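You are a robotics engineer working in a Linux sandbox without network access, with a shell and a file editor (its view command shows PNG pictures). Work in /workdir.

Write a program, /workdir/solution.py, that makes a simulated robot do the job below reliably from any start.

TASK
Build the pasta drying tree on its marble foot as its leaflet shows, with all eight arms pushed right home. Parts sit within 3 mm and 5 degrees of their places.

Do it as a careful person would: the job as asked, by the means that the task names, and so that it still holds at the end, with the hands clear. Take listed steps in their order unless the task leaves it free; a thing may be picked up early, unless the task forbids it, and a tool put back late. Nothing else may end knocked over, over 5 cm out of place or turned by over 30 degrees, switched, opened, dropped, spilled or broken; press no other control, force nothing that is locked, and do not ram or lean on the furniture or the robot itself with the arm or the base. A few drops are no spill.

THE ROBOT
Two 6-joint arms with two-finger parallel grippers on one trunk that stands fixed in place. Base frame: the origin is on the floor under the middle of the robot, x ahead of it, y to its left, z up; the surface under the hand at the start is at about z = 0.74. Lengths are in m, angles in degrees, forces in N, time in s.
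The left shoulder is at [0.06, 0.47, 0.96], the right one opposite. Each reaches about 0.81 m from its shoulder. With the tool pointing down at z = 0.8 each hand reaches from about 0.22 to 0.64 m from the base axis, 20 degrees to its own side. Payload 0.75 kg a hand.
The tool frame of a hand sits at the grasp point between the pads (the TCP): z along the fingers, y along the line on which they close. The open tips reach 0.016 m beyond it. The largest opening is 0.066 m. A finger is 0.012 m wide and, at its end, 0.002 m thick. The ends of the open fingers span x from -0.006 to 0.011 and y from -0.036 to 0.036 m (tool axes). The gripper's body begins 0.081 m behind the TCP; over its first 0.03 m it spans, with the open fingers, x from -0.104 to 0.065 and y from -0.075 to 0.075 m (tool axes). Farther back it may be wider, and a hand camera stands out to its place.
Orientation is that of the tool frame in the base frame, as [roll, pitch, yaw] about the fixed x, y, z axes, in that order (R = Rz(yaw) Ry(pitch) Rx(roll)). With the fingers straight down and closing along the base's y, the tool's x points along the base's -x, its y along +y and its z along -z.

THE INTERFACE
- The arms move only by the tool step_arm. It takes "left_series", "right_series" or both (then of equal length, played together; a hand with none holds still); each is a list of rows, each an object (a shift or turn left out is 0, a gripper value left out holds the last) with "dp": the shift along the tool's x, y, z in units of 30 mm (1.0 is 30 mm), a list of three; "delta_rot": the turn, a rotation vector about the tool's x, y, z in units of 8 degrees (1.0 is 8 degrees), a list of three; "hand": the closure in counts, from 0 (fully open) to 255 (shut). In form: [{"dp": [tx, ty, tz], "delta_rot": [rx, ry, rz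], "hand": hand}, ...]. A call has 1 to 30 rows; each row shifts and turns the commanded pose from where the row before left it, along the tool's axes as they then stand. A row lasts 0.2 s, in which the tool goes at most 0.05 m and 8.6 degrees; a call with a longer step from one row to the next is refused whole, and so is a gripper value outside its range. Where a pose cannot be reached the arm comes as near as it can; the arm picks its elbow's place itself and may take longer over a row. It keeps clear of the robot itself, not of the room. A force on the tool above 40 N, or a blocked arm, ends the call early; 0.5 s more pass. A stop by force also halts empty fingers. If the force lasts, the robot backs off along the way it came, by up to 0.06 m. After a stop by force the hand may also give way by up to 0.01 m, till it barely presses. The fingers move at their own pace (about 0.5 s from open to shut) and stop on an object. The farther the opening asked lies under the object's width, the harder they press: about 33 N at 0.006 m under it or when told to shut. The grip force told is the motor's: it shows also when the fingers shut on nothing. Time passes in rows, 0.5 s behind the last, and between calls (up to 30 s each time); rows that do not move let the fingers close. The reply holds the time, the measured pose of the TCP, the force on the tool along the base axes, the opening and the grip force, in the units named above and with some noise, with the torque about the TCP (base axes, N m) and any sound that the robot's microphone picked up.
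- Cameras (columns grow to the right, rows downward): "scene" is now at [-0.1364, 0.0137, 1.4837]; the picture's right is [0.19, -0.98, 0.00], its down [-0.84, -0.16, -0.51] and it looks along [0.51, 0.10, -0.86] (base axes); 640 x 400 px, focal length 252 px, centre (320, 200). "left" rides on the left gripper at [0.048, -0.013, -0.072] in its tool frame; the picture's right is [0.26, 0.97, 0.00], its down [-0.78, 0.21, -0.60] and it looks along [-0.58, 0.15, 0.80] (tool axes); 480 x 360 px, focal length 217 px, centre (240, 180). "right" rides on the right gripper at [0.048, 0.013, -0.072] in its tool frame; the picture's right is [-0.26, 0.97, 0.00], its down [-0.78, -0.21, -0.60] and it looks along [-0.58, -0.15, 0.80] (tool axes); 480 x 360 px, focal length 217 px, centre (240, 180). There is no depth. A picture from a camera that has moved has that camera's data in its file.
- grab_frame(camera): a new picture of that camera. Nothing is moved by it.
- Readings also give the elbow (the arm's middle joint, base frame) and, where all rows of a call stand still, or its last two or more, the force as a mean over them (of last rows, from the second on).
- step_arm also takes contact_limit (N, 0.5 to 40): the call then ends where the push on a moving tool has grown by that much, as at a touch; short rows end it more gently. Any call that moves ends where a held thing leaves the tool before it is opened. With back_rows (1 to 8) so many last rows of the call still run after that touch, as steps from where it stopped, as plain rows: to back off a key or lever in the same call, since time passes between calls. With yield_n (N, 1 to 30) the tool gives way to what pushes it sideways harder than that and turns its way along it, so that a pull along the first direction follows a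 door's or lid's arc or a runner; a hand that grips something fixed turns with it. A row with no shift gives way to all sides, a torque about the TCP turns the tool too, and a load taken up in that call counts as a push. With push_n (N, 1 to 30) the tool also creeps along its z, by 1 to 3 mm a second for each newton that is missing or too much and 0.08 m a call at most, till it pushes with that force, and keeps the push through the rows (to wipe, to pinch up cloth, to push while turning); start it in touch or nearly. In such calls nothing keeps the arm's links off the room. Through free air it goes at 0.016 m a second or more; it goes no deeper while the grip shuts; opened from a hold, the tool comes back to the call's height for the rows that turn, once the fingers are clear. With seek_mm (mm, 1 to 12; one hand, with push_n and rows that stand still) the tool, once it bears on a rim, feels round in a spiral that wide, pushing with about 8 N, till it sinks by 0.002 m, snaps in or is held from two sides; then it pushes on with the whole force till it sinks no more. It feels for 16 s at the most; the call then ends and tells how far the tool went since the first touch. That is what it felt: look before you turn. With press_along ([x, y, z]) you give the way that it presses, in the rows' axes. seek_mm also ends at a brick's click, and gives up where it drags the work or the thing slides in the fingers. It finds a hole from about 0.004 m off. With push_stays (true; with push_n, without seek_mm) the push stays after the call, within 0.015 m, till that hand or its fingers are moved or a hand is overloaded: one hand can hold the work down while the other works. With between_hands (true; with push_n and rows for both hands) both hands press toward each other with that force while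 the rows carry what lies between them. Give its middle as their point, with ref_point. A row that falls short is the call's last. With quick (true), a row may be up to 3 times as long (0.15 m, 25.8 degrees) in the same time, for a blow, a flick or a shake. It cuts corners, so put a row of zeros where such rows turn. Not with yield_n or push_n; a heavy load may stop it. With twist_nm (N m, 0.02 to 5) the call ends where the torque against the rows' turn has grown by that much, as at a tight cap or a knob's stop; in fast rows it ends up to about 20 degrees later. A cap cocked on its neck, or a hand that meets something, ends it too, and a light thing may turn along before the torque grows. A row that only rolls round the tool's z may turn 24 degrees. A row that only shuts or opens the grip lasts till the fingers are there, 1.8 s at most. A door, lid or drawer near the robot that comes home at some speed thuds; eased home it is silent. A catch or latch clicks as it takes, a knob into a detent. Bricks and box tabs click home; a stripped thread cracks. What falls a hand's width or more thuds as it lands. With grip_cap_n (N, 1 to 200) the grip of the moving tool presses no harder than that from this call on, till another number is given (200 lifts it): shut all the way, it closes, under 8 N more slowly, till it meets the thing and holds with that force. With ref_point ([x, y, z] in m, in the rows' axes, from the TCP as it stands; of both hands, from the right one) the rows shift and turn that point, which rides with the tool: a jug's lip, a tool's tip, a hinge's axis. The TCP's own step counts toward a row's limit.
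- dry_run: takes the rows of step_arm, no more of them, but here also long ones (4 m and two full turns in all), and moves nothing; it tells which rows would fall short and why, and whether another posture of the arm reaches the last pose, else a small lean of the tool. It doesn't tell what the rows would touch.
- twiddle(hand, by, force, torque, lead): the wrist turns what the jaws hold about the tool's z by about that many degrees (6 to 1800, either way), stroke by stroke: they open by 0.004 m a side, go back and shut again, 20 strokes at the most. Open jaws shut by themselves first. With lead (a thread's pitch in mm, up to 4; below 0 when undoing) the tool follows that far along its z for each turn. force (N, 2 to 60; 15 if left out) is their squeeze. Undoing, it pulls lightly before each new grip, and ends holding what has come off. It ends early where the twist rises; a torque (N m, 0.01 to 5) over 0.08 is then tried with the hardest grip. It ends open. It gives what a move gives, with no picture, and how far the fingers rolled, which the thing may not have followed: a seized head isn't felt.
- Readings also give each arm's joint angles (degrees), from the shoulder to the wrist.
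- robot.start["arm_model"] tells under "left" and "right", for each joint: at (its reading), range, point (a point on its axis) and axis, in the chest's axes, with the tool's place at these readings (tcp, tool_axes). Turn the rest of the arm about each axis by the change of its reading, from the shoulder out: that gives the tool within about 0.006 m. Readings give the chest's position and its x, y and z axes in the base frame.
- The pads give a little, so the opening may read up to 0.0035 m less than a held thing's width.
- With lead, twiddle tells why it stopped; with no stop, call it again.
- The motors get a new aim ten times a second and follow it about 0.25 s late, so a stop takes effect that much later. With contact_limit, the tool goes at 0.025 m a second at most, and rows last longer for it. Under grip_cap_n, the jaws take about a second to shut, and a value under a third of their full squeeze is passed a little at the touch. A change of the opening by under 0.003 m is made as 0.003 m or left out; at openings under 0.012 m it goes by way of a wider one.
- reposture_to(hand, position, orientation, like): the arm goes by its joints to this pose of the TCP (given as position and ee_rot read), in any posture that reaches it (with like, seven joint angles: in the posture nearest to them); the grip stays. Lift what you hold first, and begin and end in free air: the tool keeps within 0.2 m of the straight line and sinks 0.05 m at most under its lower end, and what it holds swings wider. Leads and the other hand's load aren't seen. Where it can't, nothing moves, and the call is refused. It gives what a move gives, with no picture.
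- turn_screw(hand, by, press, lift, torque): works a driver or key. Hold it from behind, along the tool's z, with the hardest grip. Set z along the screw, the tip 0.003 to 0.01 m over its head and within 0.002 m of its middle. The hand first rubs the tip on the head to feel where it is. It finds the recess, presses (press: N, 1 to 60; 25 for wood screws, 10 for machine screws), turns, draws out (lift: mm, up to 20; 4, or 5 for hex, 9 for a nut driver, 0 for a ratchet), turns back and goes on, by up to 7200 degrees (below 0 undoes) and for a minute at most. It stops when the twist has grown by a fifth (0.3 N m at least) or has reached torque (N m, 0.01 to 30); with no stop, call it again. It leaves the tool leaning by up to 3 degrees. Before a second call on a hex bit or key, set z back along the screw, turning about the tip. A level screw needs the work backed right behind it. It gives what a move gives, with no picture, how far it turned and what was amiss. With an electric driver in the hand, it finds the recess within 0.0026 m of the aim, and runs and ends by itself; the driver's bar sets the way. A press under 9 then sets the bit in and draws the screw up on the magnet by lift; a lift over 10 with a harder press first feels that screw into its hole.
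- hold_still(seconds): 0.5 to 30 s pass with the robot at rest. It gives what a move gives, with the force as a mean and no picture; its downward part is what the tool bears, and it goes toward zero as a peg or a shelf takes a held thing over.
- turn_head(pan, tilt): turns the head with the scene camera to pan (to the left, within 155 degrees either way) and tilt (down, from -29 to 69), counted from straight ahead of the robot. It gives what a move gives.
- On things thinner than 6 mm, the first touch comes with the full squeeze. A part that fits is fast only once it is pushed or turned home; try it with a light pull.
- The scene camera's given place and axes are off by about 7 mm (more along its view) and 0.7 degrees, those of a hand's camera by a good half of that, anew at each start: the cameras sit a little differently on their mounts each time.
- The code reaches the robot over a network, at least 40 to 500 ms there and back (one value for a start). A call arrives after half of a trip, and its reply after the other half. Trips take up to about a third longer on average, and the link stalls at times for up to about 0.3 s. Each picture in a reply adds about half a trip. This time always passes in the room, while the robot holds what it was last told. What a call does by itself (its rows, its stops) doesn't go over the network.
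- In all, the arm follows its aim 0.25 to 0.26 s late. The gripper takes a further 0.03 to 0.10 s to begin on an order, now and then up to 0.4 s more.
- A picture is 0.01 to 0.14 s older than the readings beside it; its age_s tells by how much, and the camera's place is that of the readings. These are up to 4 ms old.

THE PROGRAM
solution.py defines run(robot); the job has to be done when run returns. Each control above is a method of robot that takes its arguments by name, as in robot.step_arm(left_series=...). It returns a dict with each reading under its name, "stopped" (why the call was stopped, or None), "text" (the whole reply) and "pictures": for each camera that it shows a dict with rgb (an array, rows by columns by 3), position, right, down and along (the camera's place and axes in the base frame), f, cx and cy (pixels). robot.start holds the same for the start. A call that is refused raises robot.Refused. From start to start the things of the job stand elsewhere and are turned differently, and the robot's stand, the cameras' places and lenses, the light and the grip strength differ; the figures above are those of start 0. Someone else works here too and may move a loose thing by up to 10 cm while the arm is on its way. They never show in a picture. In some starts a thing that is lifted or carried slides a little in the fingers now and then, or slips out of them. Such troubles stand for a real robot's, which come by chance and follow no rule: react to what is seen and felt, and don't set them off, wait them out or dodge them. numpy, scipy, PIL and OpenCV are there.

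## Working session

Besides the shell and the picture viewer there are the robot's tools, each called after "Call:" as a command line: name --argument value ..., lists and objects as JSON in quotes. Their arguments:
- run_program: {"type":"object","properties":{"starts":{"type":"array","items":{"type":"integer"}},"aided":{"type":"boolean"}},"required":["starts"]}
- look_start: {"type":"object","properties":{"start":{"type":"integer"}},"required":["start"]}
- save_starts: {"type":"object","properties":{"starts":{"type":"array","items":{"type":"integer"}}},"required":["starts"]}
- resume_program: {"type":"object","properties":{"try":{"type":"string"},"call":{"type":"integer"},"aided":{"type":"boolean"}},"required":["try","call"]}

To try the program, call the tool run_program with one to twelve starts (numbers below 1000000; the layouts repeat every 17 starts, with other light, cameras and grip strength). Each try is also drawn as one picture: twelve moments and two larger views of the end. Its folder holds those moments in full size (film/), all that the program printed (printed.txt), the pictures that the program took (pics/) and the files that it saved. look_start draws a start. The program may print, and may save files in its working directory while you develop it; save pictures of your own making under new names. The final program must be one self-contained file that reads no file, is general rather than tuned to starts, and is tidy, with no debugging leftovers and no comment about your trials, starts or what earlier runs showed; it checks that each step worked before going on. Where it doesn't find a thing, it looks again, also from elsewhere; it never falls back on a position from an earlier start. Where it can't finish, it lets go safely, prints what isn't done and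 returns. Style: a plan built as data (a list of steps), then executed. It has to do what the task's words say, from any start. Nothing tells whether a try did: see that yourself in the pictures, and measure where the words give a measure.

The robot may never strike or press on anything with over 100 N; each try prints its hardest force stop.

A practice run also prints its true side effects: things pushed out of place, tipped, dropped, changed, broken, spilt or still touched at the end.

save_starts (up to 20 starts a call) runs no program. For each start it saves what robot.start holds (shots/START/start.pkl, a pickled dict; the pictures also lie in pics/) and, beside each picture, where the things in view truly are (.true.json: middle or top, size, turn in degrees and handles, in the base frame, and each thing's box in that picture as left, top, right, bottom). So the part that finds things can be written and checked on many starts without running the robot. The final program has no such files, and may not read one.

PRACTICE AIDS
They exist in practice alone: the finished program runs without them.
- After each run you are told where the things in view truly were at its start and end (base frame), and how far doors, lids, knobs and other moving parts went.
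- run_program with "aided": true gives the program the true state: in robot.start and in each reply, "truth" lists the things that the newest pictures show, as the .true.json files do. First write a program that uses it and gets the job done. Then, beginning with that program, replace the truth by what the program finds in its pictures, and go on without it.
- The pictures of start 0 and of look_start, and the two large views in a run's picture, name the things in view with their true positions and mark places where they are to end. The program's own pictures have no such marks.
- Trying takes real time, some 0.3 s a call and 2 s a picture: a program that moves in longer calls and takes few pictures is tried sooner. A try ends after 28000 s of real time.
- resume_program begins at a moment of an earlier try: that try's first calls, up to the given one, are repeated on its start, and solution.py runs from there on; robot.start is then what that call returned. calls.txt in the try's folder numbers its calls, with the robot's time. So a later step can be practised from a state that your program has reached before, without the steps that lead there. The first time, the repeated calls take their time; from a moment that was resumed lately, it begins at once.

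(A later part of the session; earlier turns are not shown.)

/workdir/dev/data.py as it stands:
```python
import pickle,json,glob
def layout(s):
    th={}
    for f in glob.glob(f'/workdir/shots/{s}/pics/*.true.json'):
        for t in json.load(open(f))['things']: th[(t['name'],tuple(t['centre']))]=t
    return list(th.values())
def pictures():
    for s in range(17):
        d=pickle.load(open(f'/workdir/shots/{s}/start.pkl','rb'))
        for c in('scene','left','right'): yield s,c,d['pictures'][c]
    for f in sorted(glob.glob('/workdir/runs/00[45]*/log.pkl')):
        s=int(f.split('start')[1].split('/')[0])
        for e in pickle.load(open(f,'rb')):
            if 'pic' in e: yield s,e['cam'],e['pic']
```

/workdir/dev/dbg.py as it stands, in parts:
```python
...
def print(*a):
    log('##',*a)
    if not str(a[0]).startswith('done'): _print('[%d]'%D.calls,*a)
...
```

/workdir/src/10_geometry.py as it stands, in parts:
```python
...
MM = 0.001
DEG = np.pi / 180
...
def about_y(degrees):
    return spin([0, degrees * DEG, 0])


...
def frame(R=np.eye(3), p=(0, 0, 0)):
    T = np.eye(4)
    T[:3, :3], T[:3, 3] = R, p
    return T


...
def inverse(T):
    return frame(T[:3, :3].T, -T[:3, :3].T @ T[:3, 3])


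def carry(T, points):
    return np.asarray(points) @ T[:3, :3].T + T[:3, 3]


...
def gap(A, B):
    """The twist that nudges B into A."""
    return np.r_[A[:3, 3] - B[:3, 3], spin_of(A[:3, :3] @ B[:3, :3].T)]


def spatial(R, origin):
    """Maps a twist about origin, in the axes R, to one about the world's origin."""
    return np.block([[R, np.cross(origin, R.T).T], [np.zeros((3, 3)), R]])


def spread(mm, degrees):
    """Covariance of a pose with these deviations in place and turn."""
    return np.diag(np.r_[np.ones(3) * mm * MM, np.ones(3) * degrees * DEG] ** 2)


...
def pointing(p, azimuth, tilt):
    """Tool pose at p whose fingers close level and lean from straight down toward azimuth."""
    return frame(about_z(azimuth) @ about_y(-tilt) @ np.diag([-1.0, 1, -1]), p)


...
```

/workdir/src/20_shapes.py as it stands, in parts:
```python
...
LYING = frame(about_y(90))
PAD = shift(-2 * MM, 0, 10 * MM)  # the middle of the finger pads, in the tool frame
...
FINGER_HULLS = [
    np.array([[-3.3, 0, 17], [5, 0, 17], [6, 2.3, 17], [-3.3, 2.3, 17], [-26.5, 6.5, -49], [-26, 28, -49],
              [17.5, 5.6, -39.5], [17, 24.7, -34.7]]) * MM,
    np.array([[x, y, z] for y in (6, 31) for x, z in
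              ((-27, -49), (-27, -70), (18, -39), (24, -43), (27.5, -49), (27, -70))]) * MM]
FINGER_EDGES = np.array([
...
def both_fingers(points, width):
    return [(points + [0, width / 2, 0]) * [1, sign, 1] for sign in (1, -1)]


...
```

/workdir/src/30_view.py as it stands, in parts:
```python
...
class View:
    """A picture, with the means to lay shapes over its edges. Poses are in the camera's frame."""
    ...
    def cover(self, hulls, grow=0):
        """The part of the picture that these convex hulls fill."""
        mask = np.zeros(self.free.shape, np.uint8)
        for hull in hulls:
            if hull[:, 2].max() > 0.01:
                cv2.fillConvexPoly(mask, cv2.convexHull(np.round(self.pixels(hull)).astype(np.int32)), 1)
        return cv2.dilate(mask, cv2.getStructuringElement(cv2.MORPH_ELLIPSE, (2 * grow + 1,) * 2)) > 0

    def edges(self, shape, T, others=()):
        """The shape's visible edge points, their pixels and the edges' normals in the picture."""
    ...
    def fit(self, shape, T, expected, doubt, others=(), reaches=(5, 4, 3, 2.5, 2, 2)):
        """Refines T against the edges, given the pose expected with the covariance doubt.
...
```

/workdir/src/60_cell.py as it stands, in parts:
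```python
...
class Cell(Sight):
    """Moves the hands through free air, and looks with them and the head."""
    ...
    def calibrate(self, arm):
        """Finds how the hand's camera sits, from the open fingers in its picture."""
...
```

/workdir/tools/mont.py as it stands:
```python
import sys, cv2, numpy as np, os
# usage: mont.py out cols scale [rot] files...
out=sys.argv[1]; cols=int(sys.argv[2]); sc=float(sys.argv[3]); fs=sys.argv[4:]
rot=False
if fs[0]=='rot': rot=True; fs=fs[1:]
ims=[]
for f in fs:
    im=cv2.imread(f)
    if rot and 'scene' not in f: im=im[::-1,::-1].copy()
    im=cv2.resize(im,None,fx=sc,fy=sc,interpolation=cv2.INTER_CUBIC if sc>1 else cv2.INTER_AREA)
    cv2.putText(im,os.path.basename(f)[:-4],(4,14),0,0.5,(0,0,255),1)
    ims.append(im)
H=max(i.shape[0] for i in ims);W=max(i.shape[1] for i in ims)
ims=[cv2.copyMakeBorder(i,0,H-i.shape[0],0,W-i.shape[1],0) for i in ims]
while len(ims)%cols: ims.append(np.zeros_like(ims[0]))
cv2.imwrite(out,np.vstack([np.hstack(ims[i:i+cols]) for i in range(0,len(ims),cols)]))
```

View /tmp/m.png

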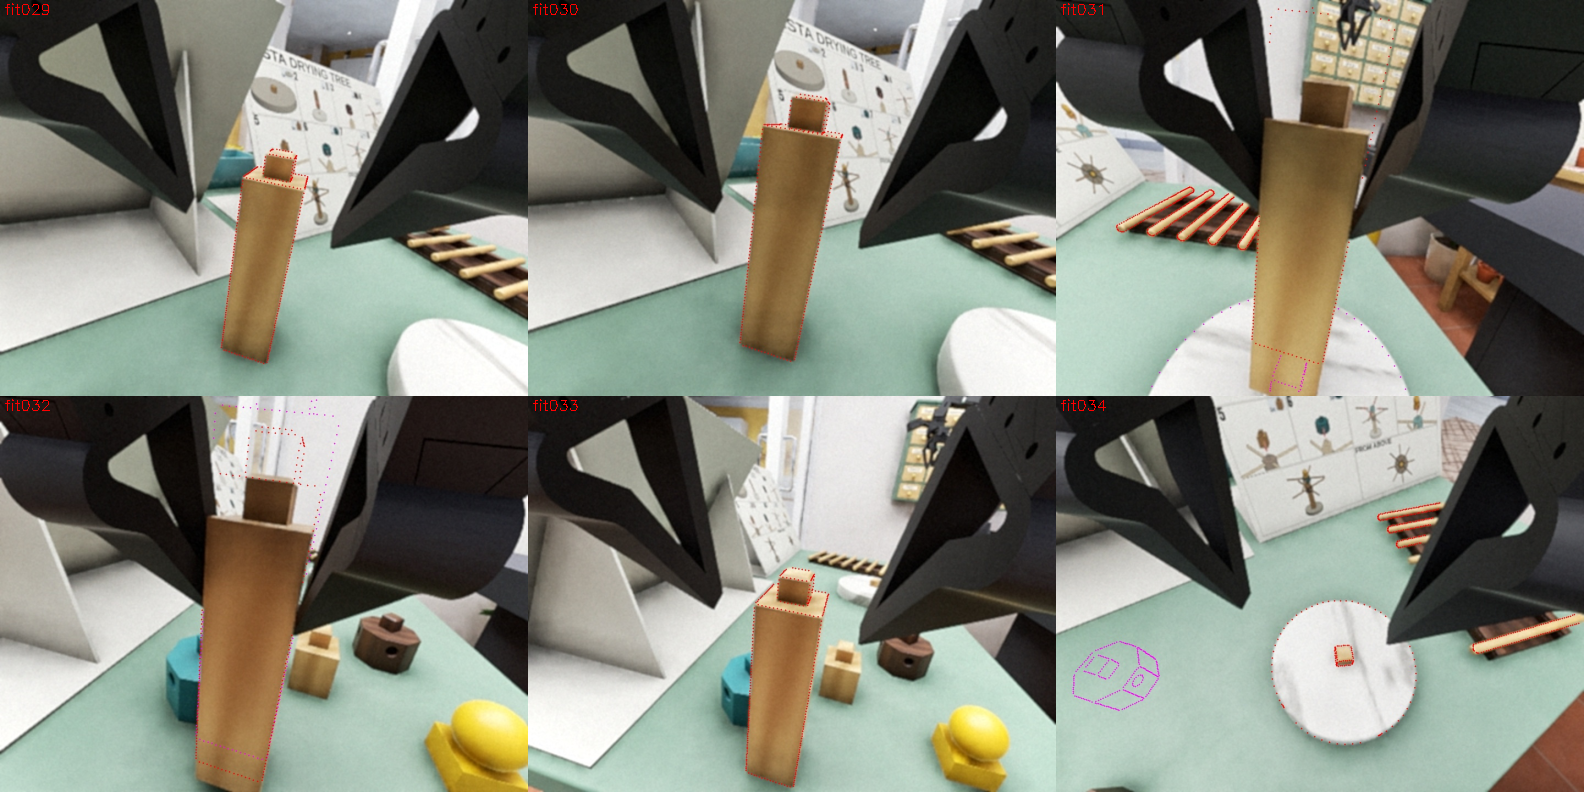

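```bash
cd /workdir; ls runs/017_start2/pics | tail -20 | tr '\n' ' '; python - <<'E'
import cv2,glob,numpy as np
fs=sorted(glob.glob('runs/017_start2/pics/*right.png'))[-7:]
print(fs)
ims=[]
for f,n in zip([fs[0],fs[1],fs[2],fs[6]],[57,58,59,63]):
    a=cv2.imread(f)[::-1,::-1]; b=cv2.imread('runs/017_start2/fit%03d.jpg'%n)
    x0,y0,w,h=170,70,130,130
    ims.append(np.vstack([cv2.resize(a[y0:y0+h,x0:x0+w],None,fx=3,fy=3,interpolation=cv2.INTER_CUBIC),cv2.resize(b[2*y0:2*(y0+h),2*x0:2*(x0+w)],None,fx=1.5,fy=1.5)]))
cv2.imwrite('/tmp/m.png',np.hstack(ims))
E
```

```text
204_left.json 204_left.png 213_right.json 213_right.png 215_right.json 215_right.png 224_right.json 224_right.png 227_right.json 227_right.png 233_right.json 233_right.png 239_right.json 239_right.png 241_right.json 241_right.png 247_right.json 247_right.png 249_right.json 249_right.png ['runs/017_start2/pics/224_right.png', 'runs/017_start2/pics/227_right.png', 'runs/017_start2/pics/233_right.png', 'runs/017_start2/pics/239_right.png', 'runs/017_start2/pics/241_right.png', 'runs/017_start2/pics/247_right.png', 'runs/017_start2/pics/249_right.png']
```

View /tmp/m.png

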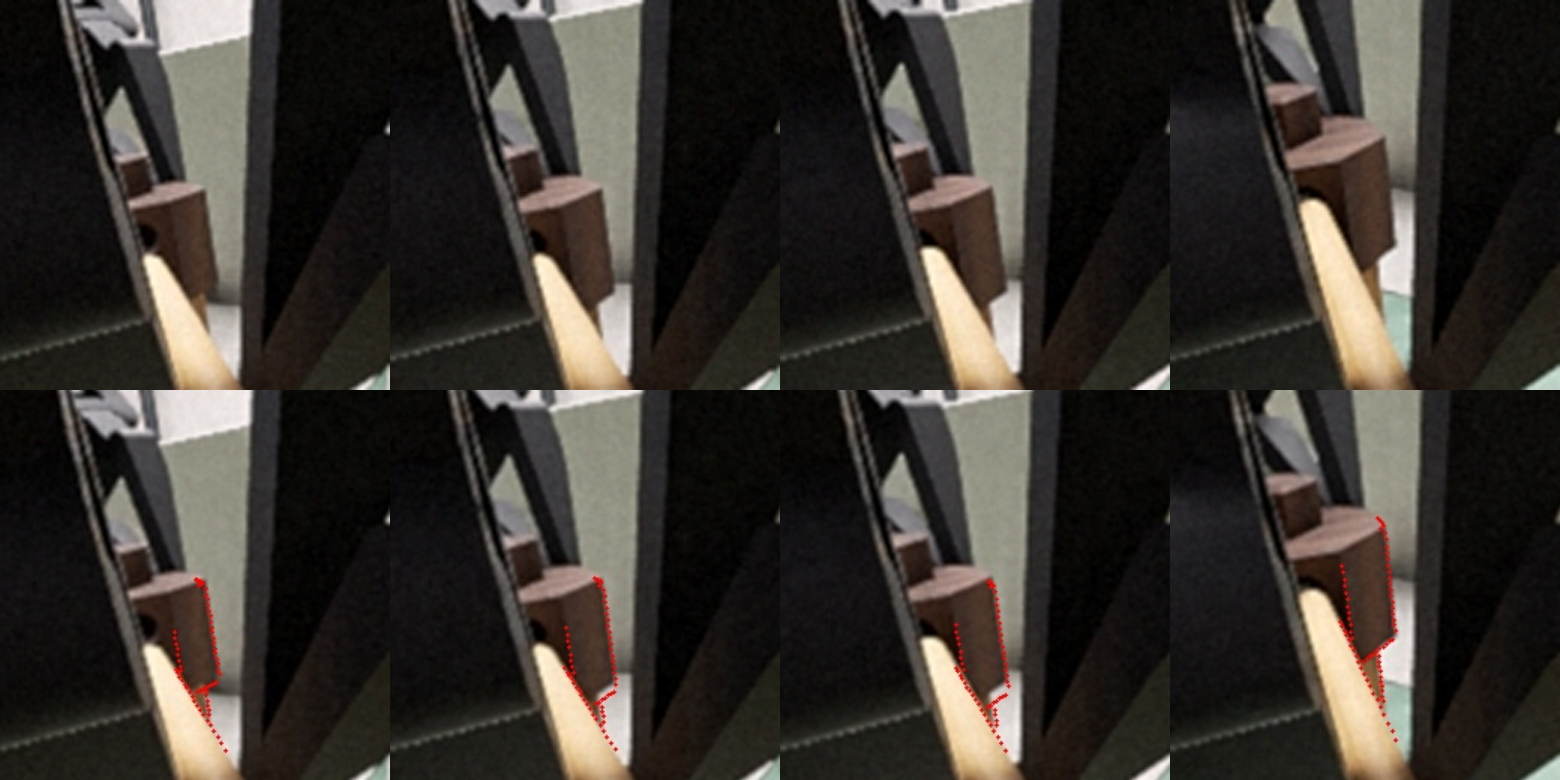

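View /workdir/runs/017_start2/fit058.jpg

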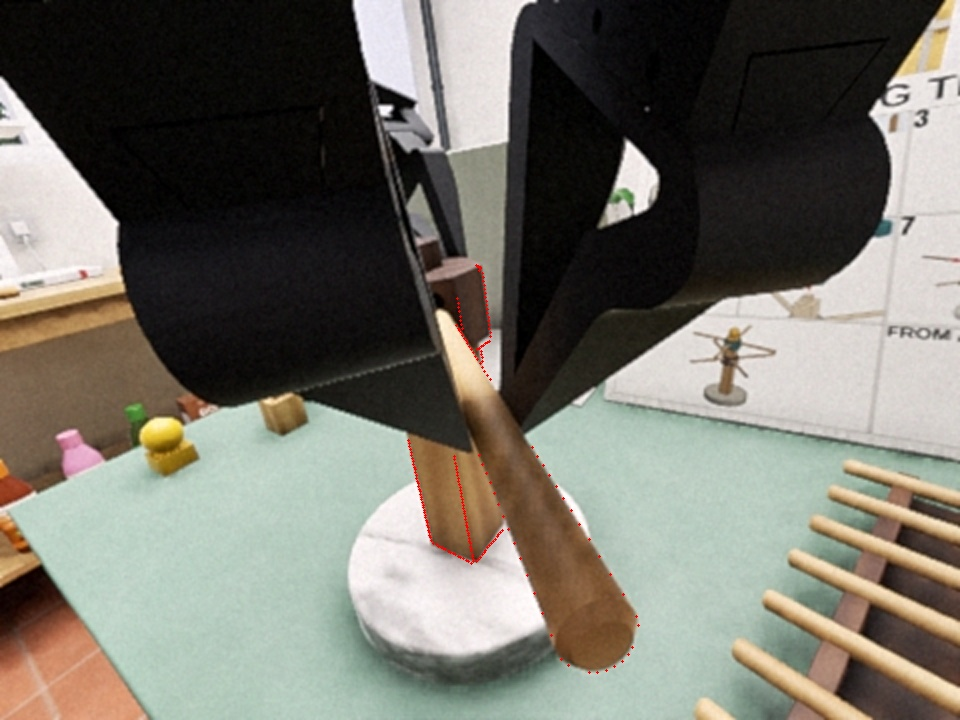

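```bash
cd /workdir; df -h . | tail -1; grep -n "arm 7" runs/017_start2/log.txt | tail -16 | cut -c1-150; cat dev/fake.py | head -80; cat /tmp/det3.py | head -40
```

```text
/dev/vda        252G  2.0G   80G   3% /
92:[35 81s]      ident arm 7 NO 0.65/116 [713.1  -8.6 762.3]
93:[35 81s]      ident arm 7 NO 0.51/75 [392.9 -73.1 758.5]
94:[35 81s]      ident arm 7 NO 0.59/90 [ 430.3 -330.4  764. ]
106:[39 94s]      ident arm 7 OK 0.94/114 [ 346.9 -108.1  762.6]
165:[90 204s]      track arm 7 OK 0.84/101 [-0.5 -1.9  4.7  3.9 -1.3 -0. ]
263:[178 377s]      track arm 7 OK 0.90/100 [-0.8  3.8  1.6 -0.3  2.8  0.2]
266:[180 380s]      track arm 7 OK 0.88/116 [ 0.2 -0.  -0.5 -0.   0.2 -0.1]
268:[184 387s]   GRASPED right arm 7 w 8.8 tilt 34 [ 1.   0.1 -0.1 -0.   0.1 -0. ] q [  40.   28.  121.   85.   20. -109.]
270:[188 397s]      track arm 7 OK 0.93/55 [ 2.3  2.1 -2.   2.  -2.1  0.3]
275:[191 401s]      track arm 7 OK 0.95/55 [ 0.3  0.3 -0.   0.2 -0.2  0.1]
282:[197 409s]      track arm 7 OK 0.98/58 [ 0.1 -0.  -0.1  0.1 -0.2 -0.1]
289:[202 416s]      track arm 7 OK 0.39/57 0.95/58 [ 0.2 -0.   1.7  4.2 -3.7 -0.1]
294:[204 419s]      track arm 7 OK 0.98/58 [ 0.  -0.1 -0.3 -0.2  0.2 -0. ]
299:[208 426s] ## trouble (push arm 1 of 4 home in the dark hub): the arm 7 does not go into its fit
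301:[210 428s]      track arm 7 OK 0.43/60 0.96/52 [-1.6 -2.   0.5  2.9 -2.6 -0.3]
306:[212 430s]      track arm 7 OK 0.98/53 [ 0.  -0.   0.1  0.1 -0.1 -0. ]
# offline dry run: ideal kinematics, no vision
import sys,time; sys.path.insert(0,'/workdir/dev')
import glob
exec(''.join(open(f).read() for f in sorted(glob.glob('/workdir/src/*.py'))))
from data import layout,pictures
import pickle
np.set_printoptions(precision=1,suppress=True,linewidth=200)
NAMES={'marble foot':'foot','tall column':'column','dark hub':'dark hub','short spacer':'spacer','teal hub':'teal hub','ball finial':'finial'}
class Fake:
    class Refused(Exception): pass
    def __init__(s):
        s.T={'left':pointing([.27,.1,1.06],0,0),'right':pointing([.31,-.16,1.04],0,0)}; s.w={'left':.066,'right':.066}; s.calls=s.rows=s.pics=0; s.start=s.reply(); s.target=None
    def reply(s):
        r={'stopped':None,'text':''}; s.calls+=1
        for k,T in s.T.items():
            R=T[:3,:3]; r[k+'_position']=T[:3,3]; r[k+'_ee_rot']=[heading([R[2,2],R[2,1]]),-np.arcsin(R[2,0])/DEG,heading(R[:,0])]; r[k+'_grip_width']=s.w[k]; r[k+'_joint angles']=[]
        return r
    def step_arm(s,**kw):
        (k,rows),=kw.items(); k=k.split('_')[0]; s.rows+=len(rows)
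        for r in rows:
            if 'dp' in r: s.T[k]=s.T[k]@frame(spin(np.array(r['delta_rot'])*8*DEG),np.array(r['dp'])*.03)
            if 'hand' in r: s.w[k]=s.target.width if r['hand']==255 else .066*(1-r['hand']/255)
        return s.reply()
    def reposture_to(s,hand,position,orientation,like):
        s.T[hand]=frame(about_z(orientation[2])@about_y(orientation[1])@about_x(orientation[0]),position); return s.reply()
Arm.lag=lambda s,q,w: 0*q
def pic(s,arm): s.robot.pics+=1; return 1
Cell.picture=pic; Sight.track=lambda s,v,p:True; Sight.untwist=lambda s,v,p:0
def press(s,arm,start): p=arm.load; arm.push(start,p.host.world()@p.seat@p.end,p.T@p.end); return True
Handler.press=press
og=Handler.grasp
def grasp(s,arm,part,g,**k):
    s.robot.target=part; T=part.world()@g
    if not part.host: LOG.append('%s:%s t%.0f s%.1f'%(arm.side[0],part.name,180-slope_of(T),arm.strain(T)))
    elif arm.strain(T)>2: LOG.append('hold s%.1f'%arm.strain(T))
    og(s,arm,part,g,**k)
Handler.grasp=grasp
oe=Handler.enter
def enter(s,arm,host,seat):
    oe(s,arm,host,seat); x=arm.strain(arm.pose)
    if x>1: LOG.append('(in s%.1f)'%x)
Handler.enter=enter
FRONT={}
def survey(s):
    d=pickle.load(open(f'/workdir/shots/{S}/start.pkl','rb')); p=d['pictures']['scene']
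    s.head.place(s.room,frame(spin(spin_of(np.c_[p['right'],p['down'],p['along']])),p['position']),spread(1,1)); s.table=Table(View(p,s.head))
    s.table.backs=[max(s.table.backs)-0.005]*2
    for a in s.arms: a.reset(a.parked)
    L=layout(S); n=0; ds=[t for t in L if t['name']=='drying arm']
    rack=[t for t in L if t['name']=='arm rest']; rack=rack[0] if rack else dict(centre=[.57,-.17,0],yaw=-90)
    s.table.rack=frame(about_z(rack['yaw']),rack['centre'][:2]+[TABLE])
    for t in L:
        if t['name'] in NAMES: s.parts[NAMES[t['name']]].put(s.room,frame(about_z(t['yaw']),t['centre'][:2]+[TABLE]),spread(1,1),ON_TABLE)
    for k in range(8): s.parts[f'arm {k+1}'].put(s.room,s.table.rack@shift(0,(k-3.5)*.035,.021)@LYING,spread(1,1),TUMBLED)
    s.workplace=s.best_workplace(); LOG.append('foot %s W %s'%(s.foot.at[:2]/MM,s.workplace[:2]/MM))
PLAN[0]=Step('find',survey,())
_print=print
def print(*a):
    if not str(a[0]).startswith('done'): LOG.append('\n   !! '+' '.join(map(str,a))+'\n')
for S in map(int,sys.argv[1:]):
    LOG=[]; t=time.time(); r=Fake(); run(r); _print(S,'%.0fs calls %d rows %d pics %d'%(time.time()-t,r.calls,r.rows,r.pics),' | '.join(l for l in LOG if not (l.startswith('r:arm') and l.endswith('t35 s0.0'))))
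import sys,time,glob; sys.path.insert(0,'dev')
exec(''.join(open(f).read() for f in sorted(glob.glob('/workdir/src/*.py'))))
from data import *
ks=list(map(int,sys.argv[1:])); tabs={}; ims=[]
for k,(s,c,p) in enumerate(pictures()):
    if c!='scene' and k not in ks: continue
    S=Sight(); cam=Camera(S.belief,S.room,frame(spin(spin_of(np.c_[p['right'],p['down'],p['along']])),p['position']),spread(8,0.8) if c=='scene' else spread(8,3)); v=View(p,cam)
    if c=='scene': tabs[s]=Table(v); continue
    S.table=tabs[s]; Cell.scan(S,v)
    im=cv2.resize(v.rgb[:,:,::-1],None,fx=1.5,fy=1.5)
    for q in S.known():
        for px in v.edges(q.shape,inverse(cam.world())@q.world())[1]: cv2.circle(im,tuple(int(x) for x in (px+.5)*1.5),0,(255,0,0) if q.is_arm else (0,0,255),-1)
    ims.append(im[::-1,::-1])
while len(ims)%2: ims.append(ims[0]*0)
cv2.imwrite('/tmp/o.png',np.vstack([np.hstack(ims[i:i+2]) for i in range(0,len(ims),2)]))
```

```bash
cd /workdir; cat dev/data.py; cat > /tmp/cal.py <<'E'
import sys,glob,pickle; sys.path.insert(0,'dev')
exec(''.join(open(f).read() for f in sorted(glob.glob('/workdir/src/*.py'))))
np.set_printoptions(precision=1,suppress=True,linewidth=200)
class R:
    def grab_frame(s,camera): return s.start
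for S in range(17):
    r=R(); r.start=pickle.load(open(f'/workdir/shots/{S}/start.pkl','rb')); c=Cell(r)
    print(S,[(c.calibrate(a),a.camera.T[:3,3]/MM) for a in c.arms])
E
python /tmp/cal.py | sed 's/np.True_/T/g; s/array//g'
```

```text
import pickle,json,glob
def layout(s):
    th={}
    for f in glob.glob(f'/workdir/shots/{s}/pics/*.true.json'):
        for t in json.load(open(f))['things']: th[(t['name'],tuple(t['centre']))]=t
    return list(th.values())
def pictures():
    for s in range(17):
        d=pickle.load(open(f'/workdir/shots/{s}/start.pkl','rb'))
        for c in('scene','left','right'): yield s,c,d['pictures'][c]
    for f in sorted(glob.glob('/workdir/runs/00[45]*/log.pkl')):
        s=int(f.split('start')[1].split('/')[0])
        for e in pickle.load(open(f,'rb')):
            if 'pic' in e: yield s,e['cam'],e['pic']
0 [(T, ([ 43. , -14.1, -74.8])), (T, ([ 46. ,  13.2, -68.5]))]
1 [(T, ([ 48.9, -14. , -76.4])), (T, ([ 51.7,  17.8, -78.7]))]
2 [(T, ([ 55.1, -17.2, -75.9])), (T, ([ 48.7,  13.4, -76.2]))]
3 [(T, ([ 47.4,  -8.7, -75.5])), (T, ([ 47.7,  14.5, -70.3]))]
4 [(T, ([ 46.2,  -7.6, -75.7])), (T, ([ 52.8,  13. , -77.3]))]
5 [(T, ([ 45.9, -10.8, -72.8])), (T, ([ 47. ,  10.3, -71.2]))]
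6 [(T, ([ 48.7,  -7.3, -72.3])), (T, ([ 47.5,  14.5, -72.1]))]
7 [(T, ([ 43.5, -12.5, -74.5])), (T, ([ 53.3,   9.5, -72.5]))]
8 [(T, ([ 49.9, -11.3, -69.4])), (T, ([ 39.6,  11.6, -70.5]))]
9 [(T, ([ 40.9, -12.4, -69. ])), (T, ([ 39.4,  17.3, -67.1]))]
10 [(T, ([ 51.7, -13.6, -80.8])), (T, ([ 53.7,  13.7, -74.3]))]
11 [(T, ([ 49.4, -11.3, -69.7])), (T, ([ 47.4,  10.6, -69. ]))]
12 [(T, ([ 50.4, -12.2, -74.7])), (T, ([ 48. ,  10.5, -65.3]))]
13 [(T, ([ 48.1, -15.7, -74.9])), (T, ([ 49.6,  13.5, -70.8]))]
14 [(T, ([ 50.2, -10.4, -75.2])), (T, ([ 47.6,  10.8, -69.7]))]
15 [(T, ([ 46.8, -12.2, -71. ])), (T, ([ 47.9,  10.1, -71.8]))]
16 [(T, ([ 49.5, -13.1, -73.9])), (T, ([ 39.4,   7.5, -66.6]))]
```

```bash
cd /workdir; python - <<'E'
import re
p='src/20_shapes.py'; s=open(p).read()
s=s.replace("""    np.array([[x, y, z] for y in (6, 31) for x, z in
              ((-27, -49), (-27, -70), (18, -39), (24, -43), (27.5, -49), (27, -70))]) * MM]""","""    np.array([[x, y, z] for x, z in ((-27, -49), (-27, -70), (18, -39), (24, -43), (27.5, -49), (27, -70))
              for y in (2.5 - z / 10, 31)]) * MM]""")
s=s.replace("[17.5, 5.6, -39.5], [17, 24.7, -34.7]","[17.5, 6.2, -39.5], [17, 24.7, -34.7]")
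open(p,'w').write(s)
E
cat > dev/load.py <<'E'
import sys,glob,pickle,types,json
exec(''.join(open(f).read() for f in sorted(glob.glob('/workdir/src/*.py'))))
np.set_printoptions(precision=1,suppress=True,linewidth=200)
_m=sys.modules['sol']=types.ModuleType('sol')
for _n,_c in list(globals().items()):
    if isinstance(_c,type) and _c.__module__ not in('builtins','collections','itertools','scipy.spatial._qhull'): setattr(_m,_n,_c)
def mmdeg(x): return np.r_[x[:3]/MM,x[3:]/DEG]
def pic(f):
    d=json.load(open(f[:-4]+'.json')); d['rgb']=cv2.imread(f)[:,:,::-1].copy(); return d
E
cat runs/017_start2/pics/224_right.json; cat > /tmp/t.py <<'E'
exec(open('/workdir/dev/load.py').read())
b,_=pickle.load(open('runs/017_start2/state0208.pkl','rb'))
arm=b.right; part=arm.load; ims=[]
print(arm.camera.T[:3,3]/MM, arm.width)
g=inverse(LYING) @ pointing([14*MM,0,0],180,35) @ inverse(PAD)
for n in (224,227,233,239,241,247):
    d=pic(f'runs/017_start2/pics/{n}_right.png'); v=View(d,arm.camera)
    T=inverse(arm.camera.T)
    m=v.cover([carry(T,s) for h in FINGER_HULLS for s in both_fingers(h,arm.width)],1); v.free&=~m
    E=T@inverse(g); best=None
    for a in range(-10,11,2):
        S=T@PAD@frame(about_y(a))@inverse(PAD)@inverse(g)
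        f=v.fit(part.shape,S,S,spread(3,3))
        if best is None or f.share>best.share: best=f
    H=arm.camera.T@best.T
    print(n,best.share,best.count,mmdeg(gap(H,inverse(g))),'tip',(H@part.end)[:3,3]/MM,'nominal',(inverse(g)@part.end)[:3,3]/MM)
    im=d['rgb'][:,:,::-1].copy(); im=cv2.resize(im,None,fx=4,fy=4,interpolation=cv2.INTER_CUBIC)
    cs,_=cv2.findContours(cv2.resize(m.astype(np.uint8),None,fx=4,fy=4,interpolation=cv2.INTER_NEAREST),cv2.RETR_LIST,cv2.CHAIN_APPROX_NONE); cv2.drawContours(im,cs,-1,(0,255,0),1)
    for p in v.edges(part.shape,best.T)[1]: cv2.circle(im,tuple(int(x) for x in (p+.5)*4),1,(0,0,255),-1)
    ims.append(im[::-1,::-1][300:1400,680:1300])
cv2.imwrite('/tmp/m.png',np.hstack([ims[0],ims[5]]))
E
python /tmp/t.py
```

```text
{"position": [0.2585, -0.0753, 0.9574], "right": [-0.4926, 0.8529, 0.1729], "down": [0.3757, 0.0292, 0.9263], "along": [0.785, 0.5212, -0.3349], "f": 217.4, "cx": 240.0, "cy": 180.0, "age_s": 0.036}[ 48.6  13.4 -76.5] 0.0088
224 0.9420289855072463 69 [-0.3 -0.5  4.8  0.2 -2.1 -0.2] tip [-76.7  -0.5  63.5] nominal [-74.9   0.   61. ]
227 0.9710144927536232 69 [-0.4 -0.5  4.8  0.2 -2.2 -0.1] tip [-76.9  -0.5  63.4] nominal [-74.9   0.   61. ]
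233 0.9710144927536232 69 [-0.4 -0.7  4.5  0.4 -3.5  0.1] tip [-77.8  -1.   61.7] nominal [-74.9   0.   61. ]
239 0.9859154929577465 71 [-0.8 -0.7  3.3  0.5 -7.1  0.2] tip [-80.6  -1.3  56.4] nominal [-74.9   0.   61. ]
241 0.9859154929577465 71 [-0.9 -0.7  3.4  0.5 -7.3  0.1] tip [-80.7  -1.1  56.3] nominal [-74.9   0.   61. ]
247 0.9705882352941176 68 [ -1.   -0.6   1.7   0.  -12.4   0.4] tip [-83.7  -1.1  48.6] nominal [-74.9   0.   61. ]
```

View /tmp/m.png

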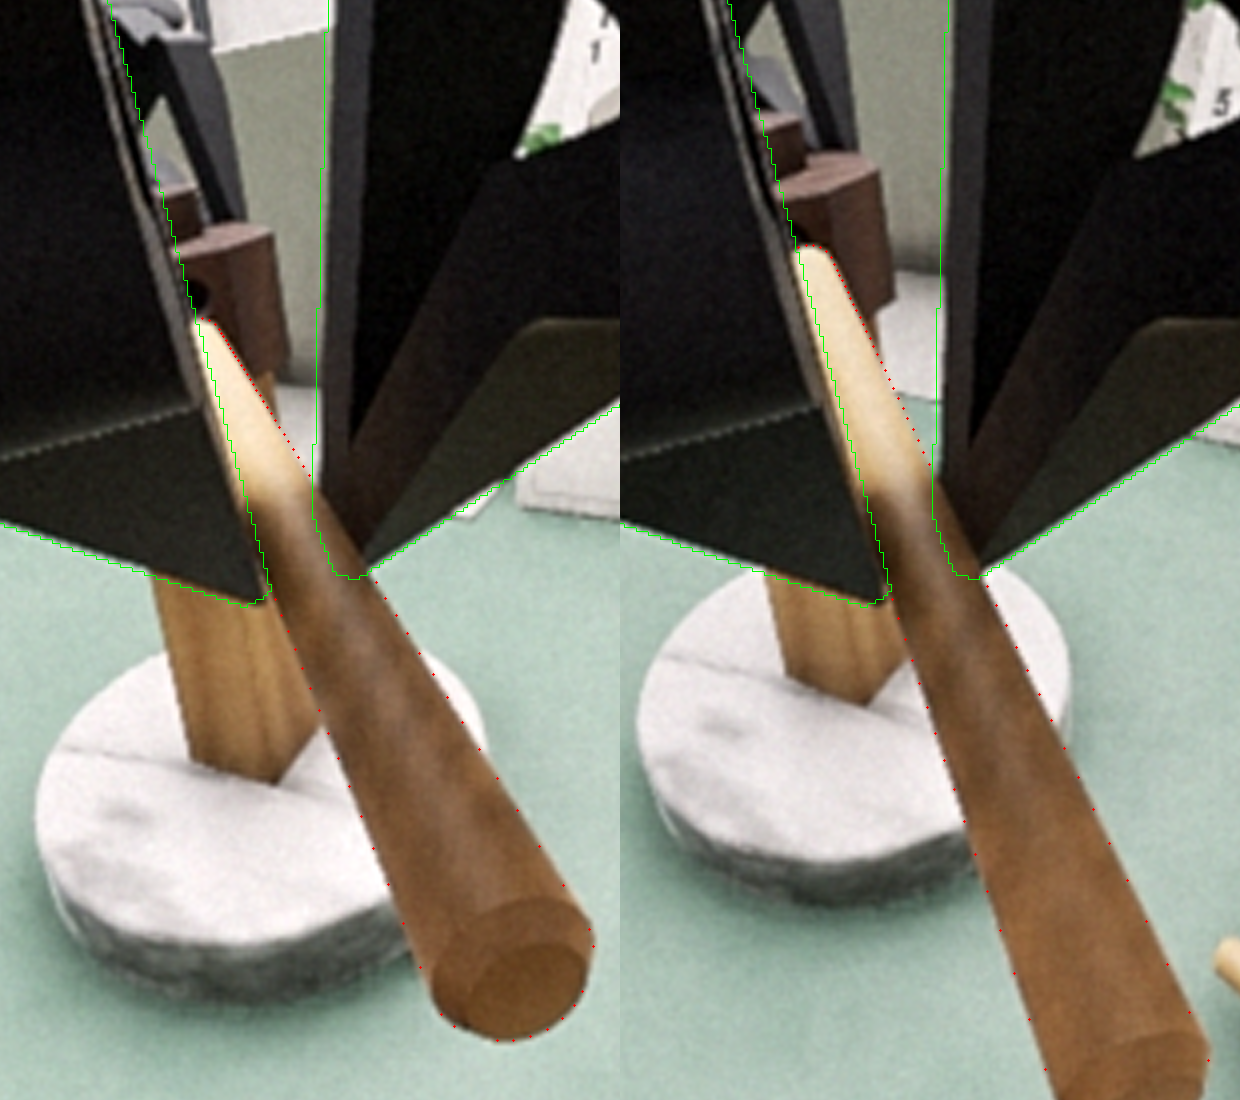

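```bash
cd /workdir; grep -v "stops so far" runs/017_start2/log.txt | cut -c1-120 | sed -n '1,107p' | grep -v "track arm"; python tools/mont.py /tmp/m.png 4 0.4 runs/017_start2/fit0{04,06,08,10,12,14,16,17,19}.jpg
```

```text
[2 1s]  pic 1 left
[2 1s]   calibrate left True [ 55.2 -17.  -76. ]
[5 5s]  pic 2 right
[5 5s]   calibrate right True [ 48.7  13.4 -76.4]
[8 9s]  pic 3 scene
[9 9s]  pic 4 scene
[11 14s]  pic 5 left
[11 14s]      ident foot OK 0.91/121 [440.8  89.1 740. ]
[11 14s]      ident column NO 0.92/118 [582.6 192.1 740. ]
[11 14s]      ident dark hub NO 0.13/241 [294.5  -5.8 740. ]
[11 14s]      ident dark hub NO 0.13/241 [294.5  -5.8 740.1]
[11 14s]      ident dark hub NO 0.13/241 [294.5  -5.9 740. ]
[11 14s]      ident spacer NO 0.66/122 [582.5 192.  740.1]
[11 14s]      ident spacer NO 0.57/75 [612.1 205.1 739.7]
[11 14s]      ident spacer NO 0.40/191 [ 577.7 -116.1  740.3]
[11 14s]      ident teal hub OK 0.78/264 [535.2 300.7 740. ]
[11 14s]      ident finial NO 0.43/70 [398.9 225.8 740. ]
[11 14s]      ident arm 1 NO 0.47/96 [613.  213.7 760.8]
[11 14s]      ident arm 1 NO 0.46/85 [377.4 -60.  764.6]
[11 14s]      ident arm 1 NO 0.36/109 [ 594.9 -107.2  764.8]
[11 14s]      ident arm 1 NO 0.47/62 [ 557.9 -139.1  763. ]
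[11 14s]      ident arm 1 NO 0.70/76 [546.5 -82.3 756.7]
[11 14s]      ident arm 1 NO 0.32/108 [581.  209.9 763.4]
[13 20s]  pic 6 scene
[15 25s]  pic 7 left
[15 25s]      track foot OK 0.91/92 [ 4.8 -7.4  3.1 -1.   0.4  1.1]
[15 25s]      track teal hub OK 0.80/281 [ 1.4 -1.1 -0.2  0.  -0.2 -0.8]
[15 25s]      ident column OK 0.85/337 [582.6 185.7 740. ]
[15 25s]      ident arm 1 NO 0.35/116 [498.4 -68.7 757.6]
[17 30s]  pic 8 scene
[19 35s]  pic 9 left
[19 35s]      track column OK 1.00/39 [-1.8 -0.9 -0.2 -0.2  0.3 -0. ]
[19 35s]      track teal hub OK 0.77/282 [-0.7  0.3 -0.5  0.   0.   0.1]
[19 35s]      ident dark hub OK 0.87/116 [418.  327.8 740. ]
[19 35s]      ident spacer OK 0.84/213 [493.  397.3 740. ]
[19 35s]      ident finial NO 0.64/112 [395.8 232.3 739.7]
[19 35s]      ident arm 1 NO 0.44/116 [473.1 570.5 762.7]
[19 35s]      ident arm 1 NO 0.21/115 [596.4 575.4 762.8]
[19 35s]      ident arm 1 NO 0.56/114 [422.7 527.6 760.2]
[19 35s]      ident arm 1 NO 0.56/107 [498.4 528.2 759.9]
[19 35s]      ident arm 1 NO 0.44/71 [370.5 571.1 761.6]
[21 40s]  pic 10 scene
[23 44s]  pic 11 left
[23 44s]      track foot OK 0.86/42 [-0.   0.2  0.1  0.   0.   0. ]
[23 44s]      track column OK 0.94/326 [ 0.2  0.2  0.1 -0.  -0.  -0.5]
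[23 44s]      track dark hub OK 0.82/237 [ 0.3 -0.4 -0.1  0.  -0.   0.1]
[23 44s]      track spacer OK 0.88/205 [-0.1  0.  -0.   0.  -0.  -0.6]
[23 44s]      track teal hub OK 0.74/146 [ 0.2  0.1  0.  -0.  -0.   0. ]
[23 44s]      ident finial OK 0.69/75 [396.3 232.2 740. ]
[23 44s]      ident arm 1 NO 0.53/102 [597.2 518.  763.3]
[23 44s]      ident arm 1 NO 0.82/62 [485.3 521.2 760.2]
[23 44s]      ident arm 1 NO 0.91/34 [399.9 519.9 761.4]
[25 49s]  pic 12 scene
[27 58s]  pic 13 right
[27 58s]      track foot OK 0.65/26 0.67/27 [ 16.5 -10.5   9.1   0.8  -1.7  -0.3]
[27 58s]      ident arm 1 OK 0.89/111 [ 537.7 -165.1  758.8]
[27 58s]      ident arm 2 OK 0.93/116 [ 572.6 -177.4  754.5]
[27 58s]      ident arm 3 OK 0.97/116 [ 505.5 -153.8  760.9]
[27 58s]      ident arm 4 NO 0.95/86 [ 471.8 -145.4  762.3]
[27 58s]      ident arm 4 NO 0.65/89 [689.1 -23.4 758. ]
[27 58s]      ident arm 4 NO 0.53/116 [ 601.7 -372.3  763. ]
[27 58s]      ident arm 4 NO 0.42/89 [464.3 -93.4 760.3]
[29 63s]  pic 14 scene
[31 72s]  pic 15 right
[31 72s]      track foot OK 0.76/21 [-0.7  0.   4.1  0.6  0.5 -0.6]
[31 72s]      ident arm 4 NO 0.53/103 [490.1 -95.5 763.2]
[31 72s]      ident arm 4 NO 0.90/50 [689.8 -20.1 761.3]
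[31 72s]      ident arm 4 NO 0.55/116 [ 597.8 -367.8  767. ]
[33 75s]  pic 16 right
[33 75s]      track column OK 0.85/255 [  1.1 -10.5  -4.3   0.2   2.1  -2.4]
[33 75s]      ident arm 4 NO 0.91/91 [ 413.  -126.9  765.7]
[33 75s]      ident arm 4 NO 0.92/83 [ 436.1 -167.4  762. ]
[33 75s]      ident arm 4 NO 0.75/89 [390.1 -84.  765.9]
[33 75s]      ident arm 4 NO 0.86/87 [ 477.5 -151.   760.7]
[33 75s]      ident arm 4 NO 0.67/85 [352.4 -83.9 763. ]
[33 75s]      ident arm 4 NO 0.66/116 [707.5  -0.  759.4]
[33 75s]      ident arm 4 NO 0.54/90 [ 652.8 -372.9  761.6]
[35 81s]  pic 17 right
[35 81s]      track foot OK 0.79/52 [ 3.5  4.6 -2.4 -0.  -0.2 -0.3]
[35 81s]      ident arm 4 OK 0.98/116 [ 414.7 -127.2  762.6]
[35 81s]      ident arm 5 OK 0.96/116 [ 448.6 -137.   761.4]
[35 81s]      ident arm 6 OK 0.89/105 [ 482.6 -147.2  761.9]
[35 81s]      ident arm 7 NO 0.65/116 [713.1  -8.6 762.3]
[35 81s]      ident arm 7 NO 0.51/75 [392.9 -73.1 758.5]
[35 81s]      ident arm 7 NO 0.59/90 [ 430.3 -330.4  764. ]
[37 86s]  pic 18 scene
[39 94s]  pic 19 right
[39 94s]      track foot OK 0.96/83 [ 2.   1.1 -0.1 -0.2 -0.2 -0.1]
[39 94s]      track column OK 0.94/160 [-0.2  0.7 -1.2 -0.4 -0.1  0.2]
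[39 94s]      track teal hub OK 0.79/299 [-0.1  0.3 -1.8 -0.3 -0.1  0.1]
[39 94s]      ident arm 7 OK 0.94/114 [ 346.9 -108.1  762.6]
[39 94s]      ident arm 8 OK 0.97/116 [ 380.7 -117.8  762.7]
```

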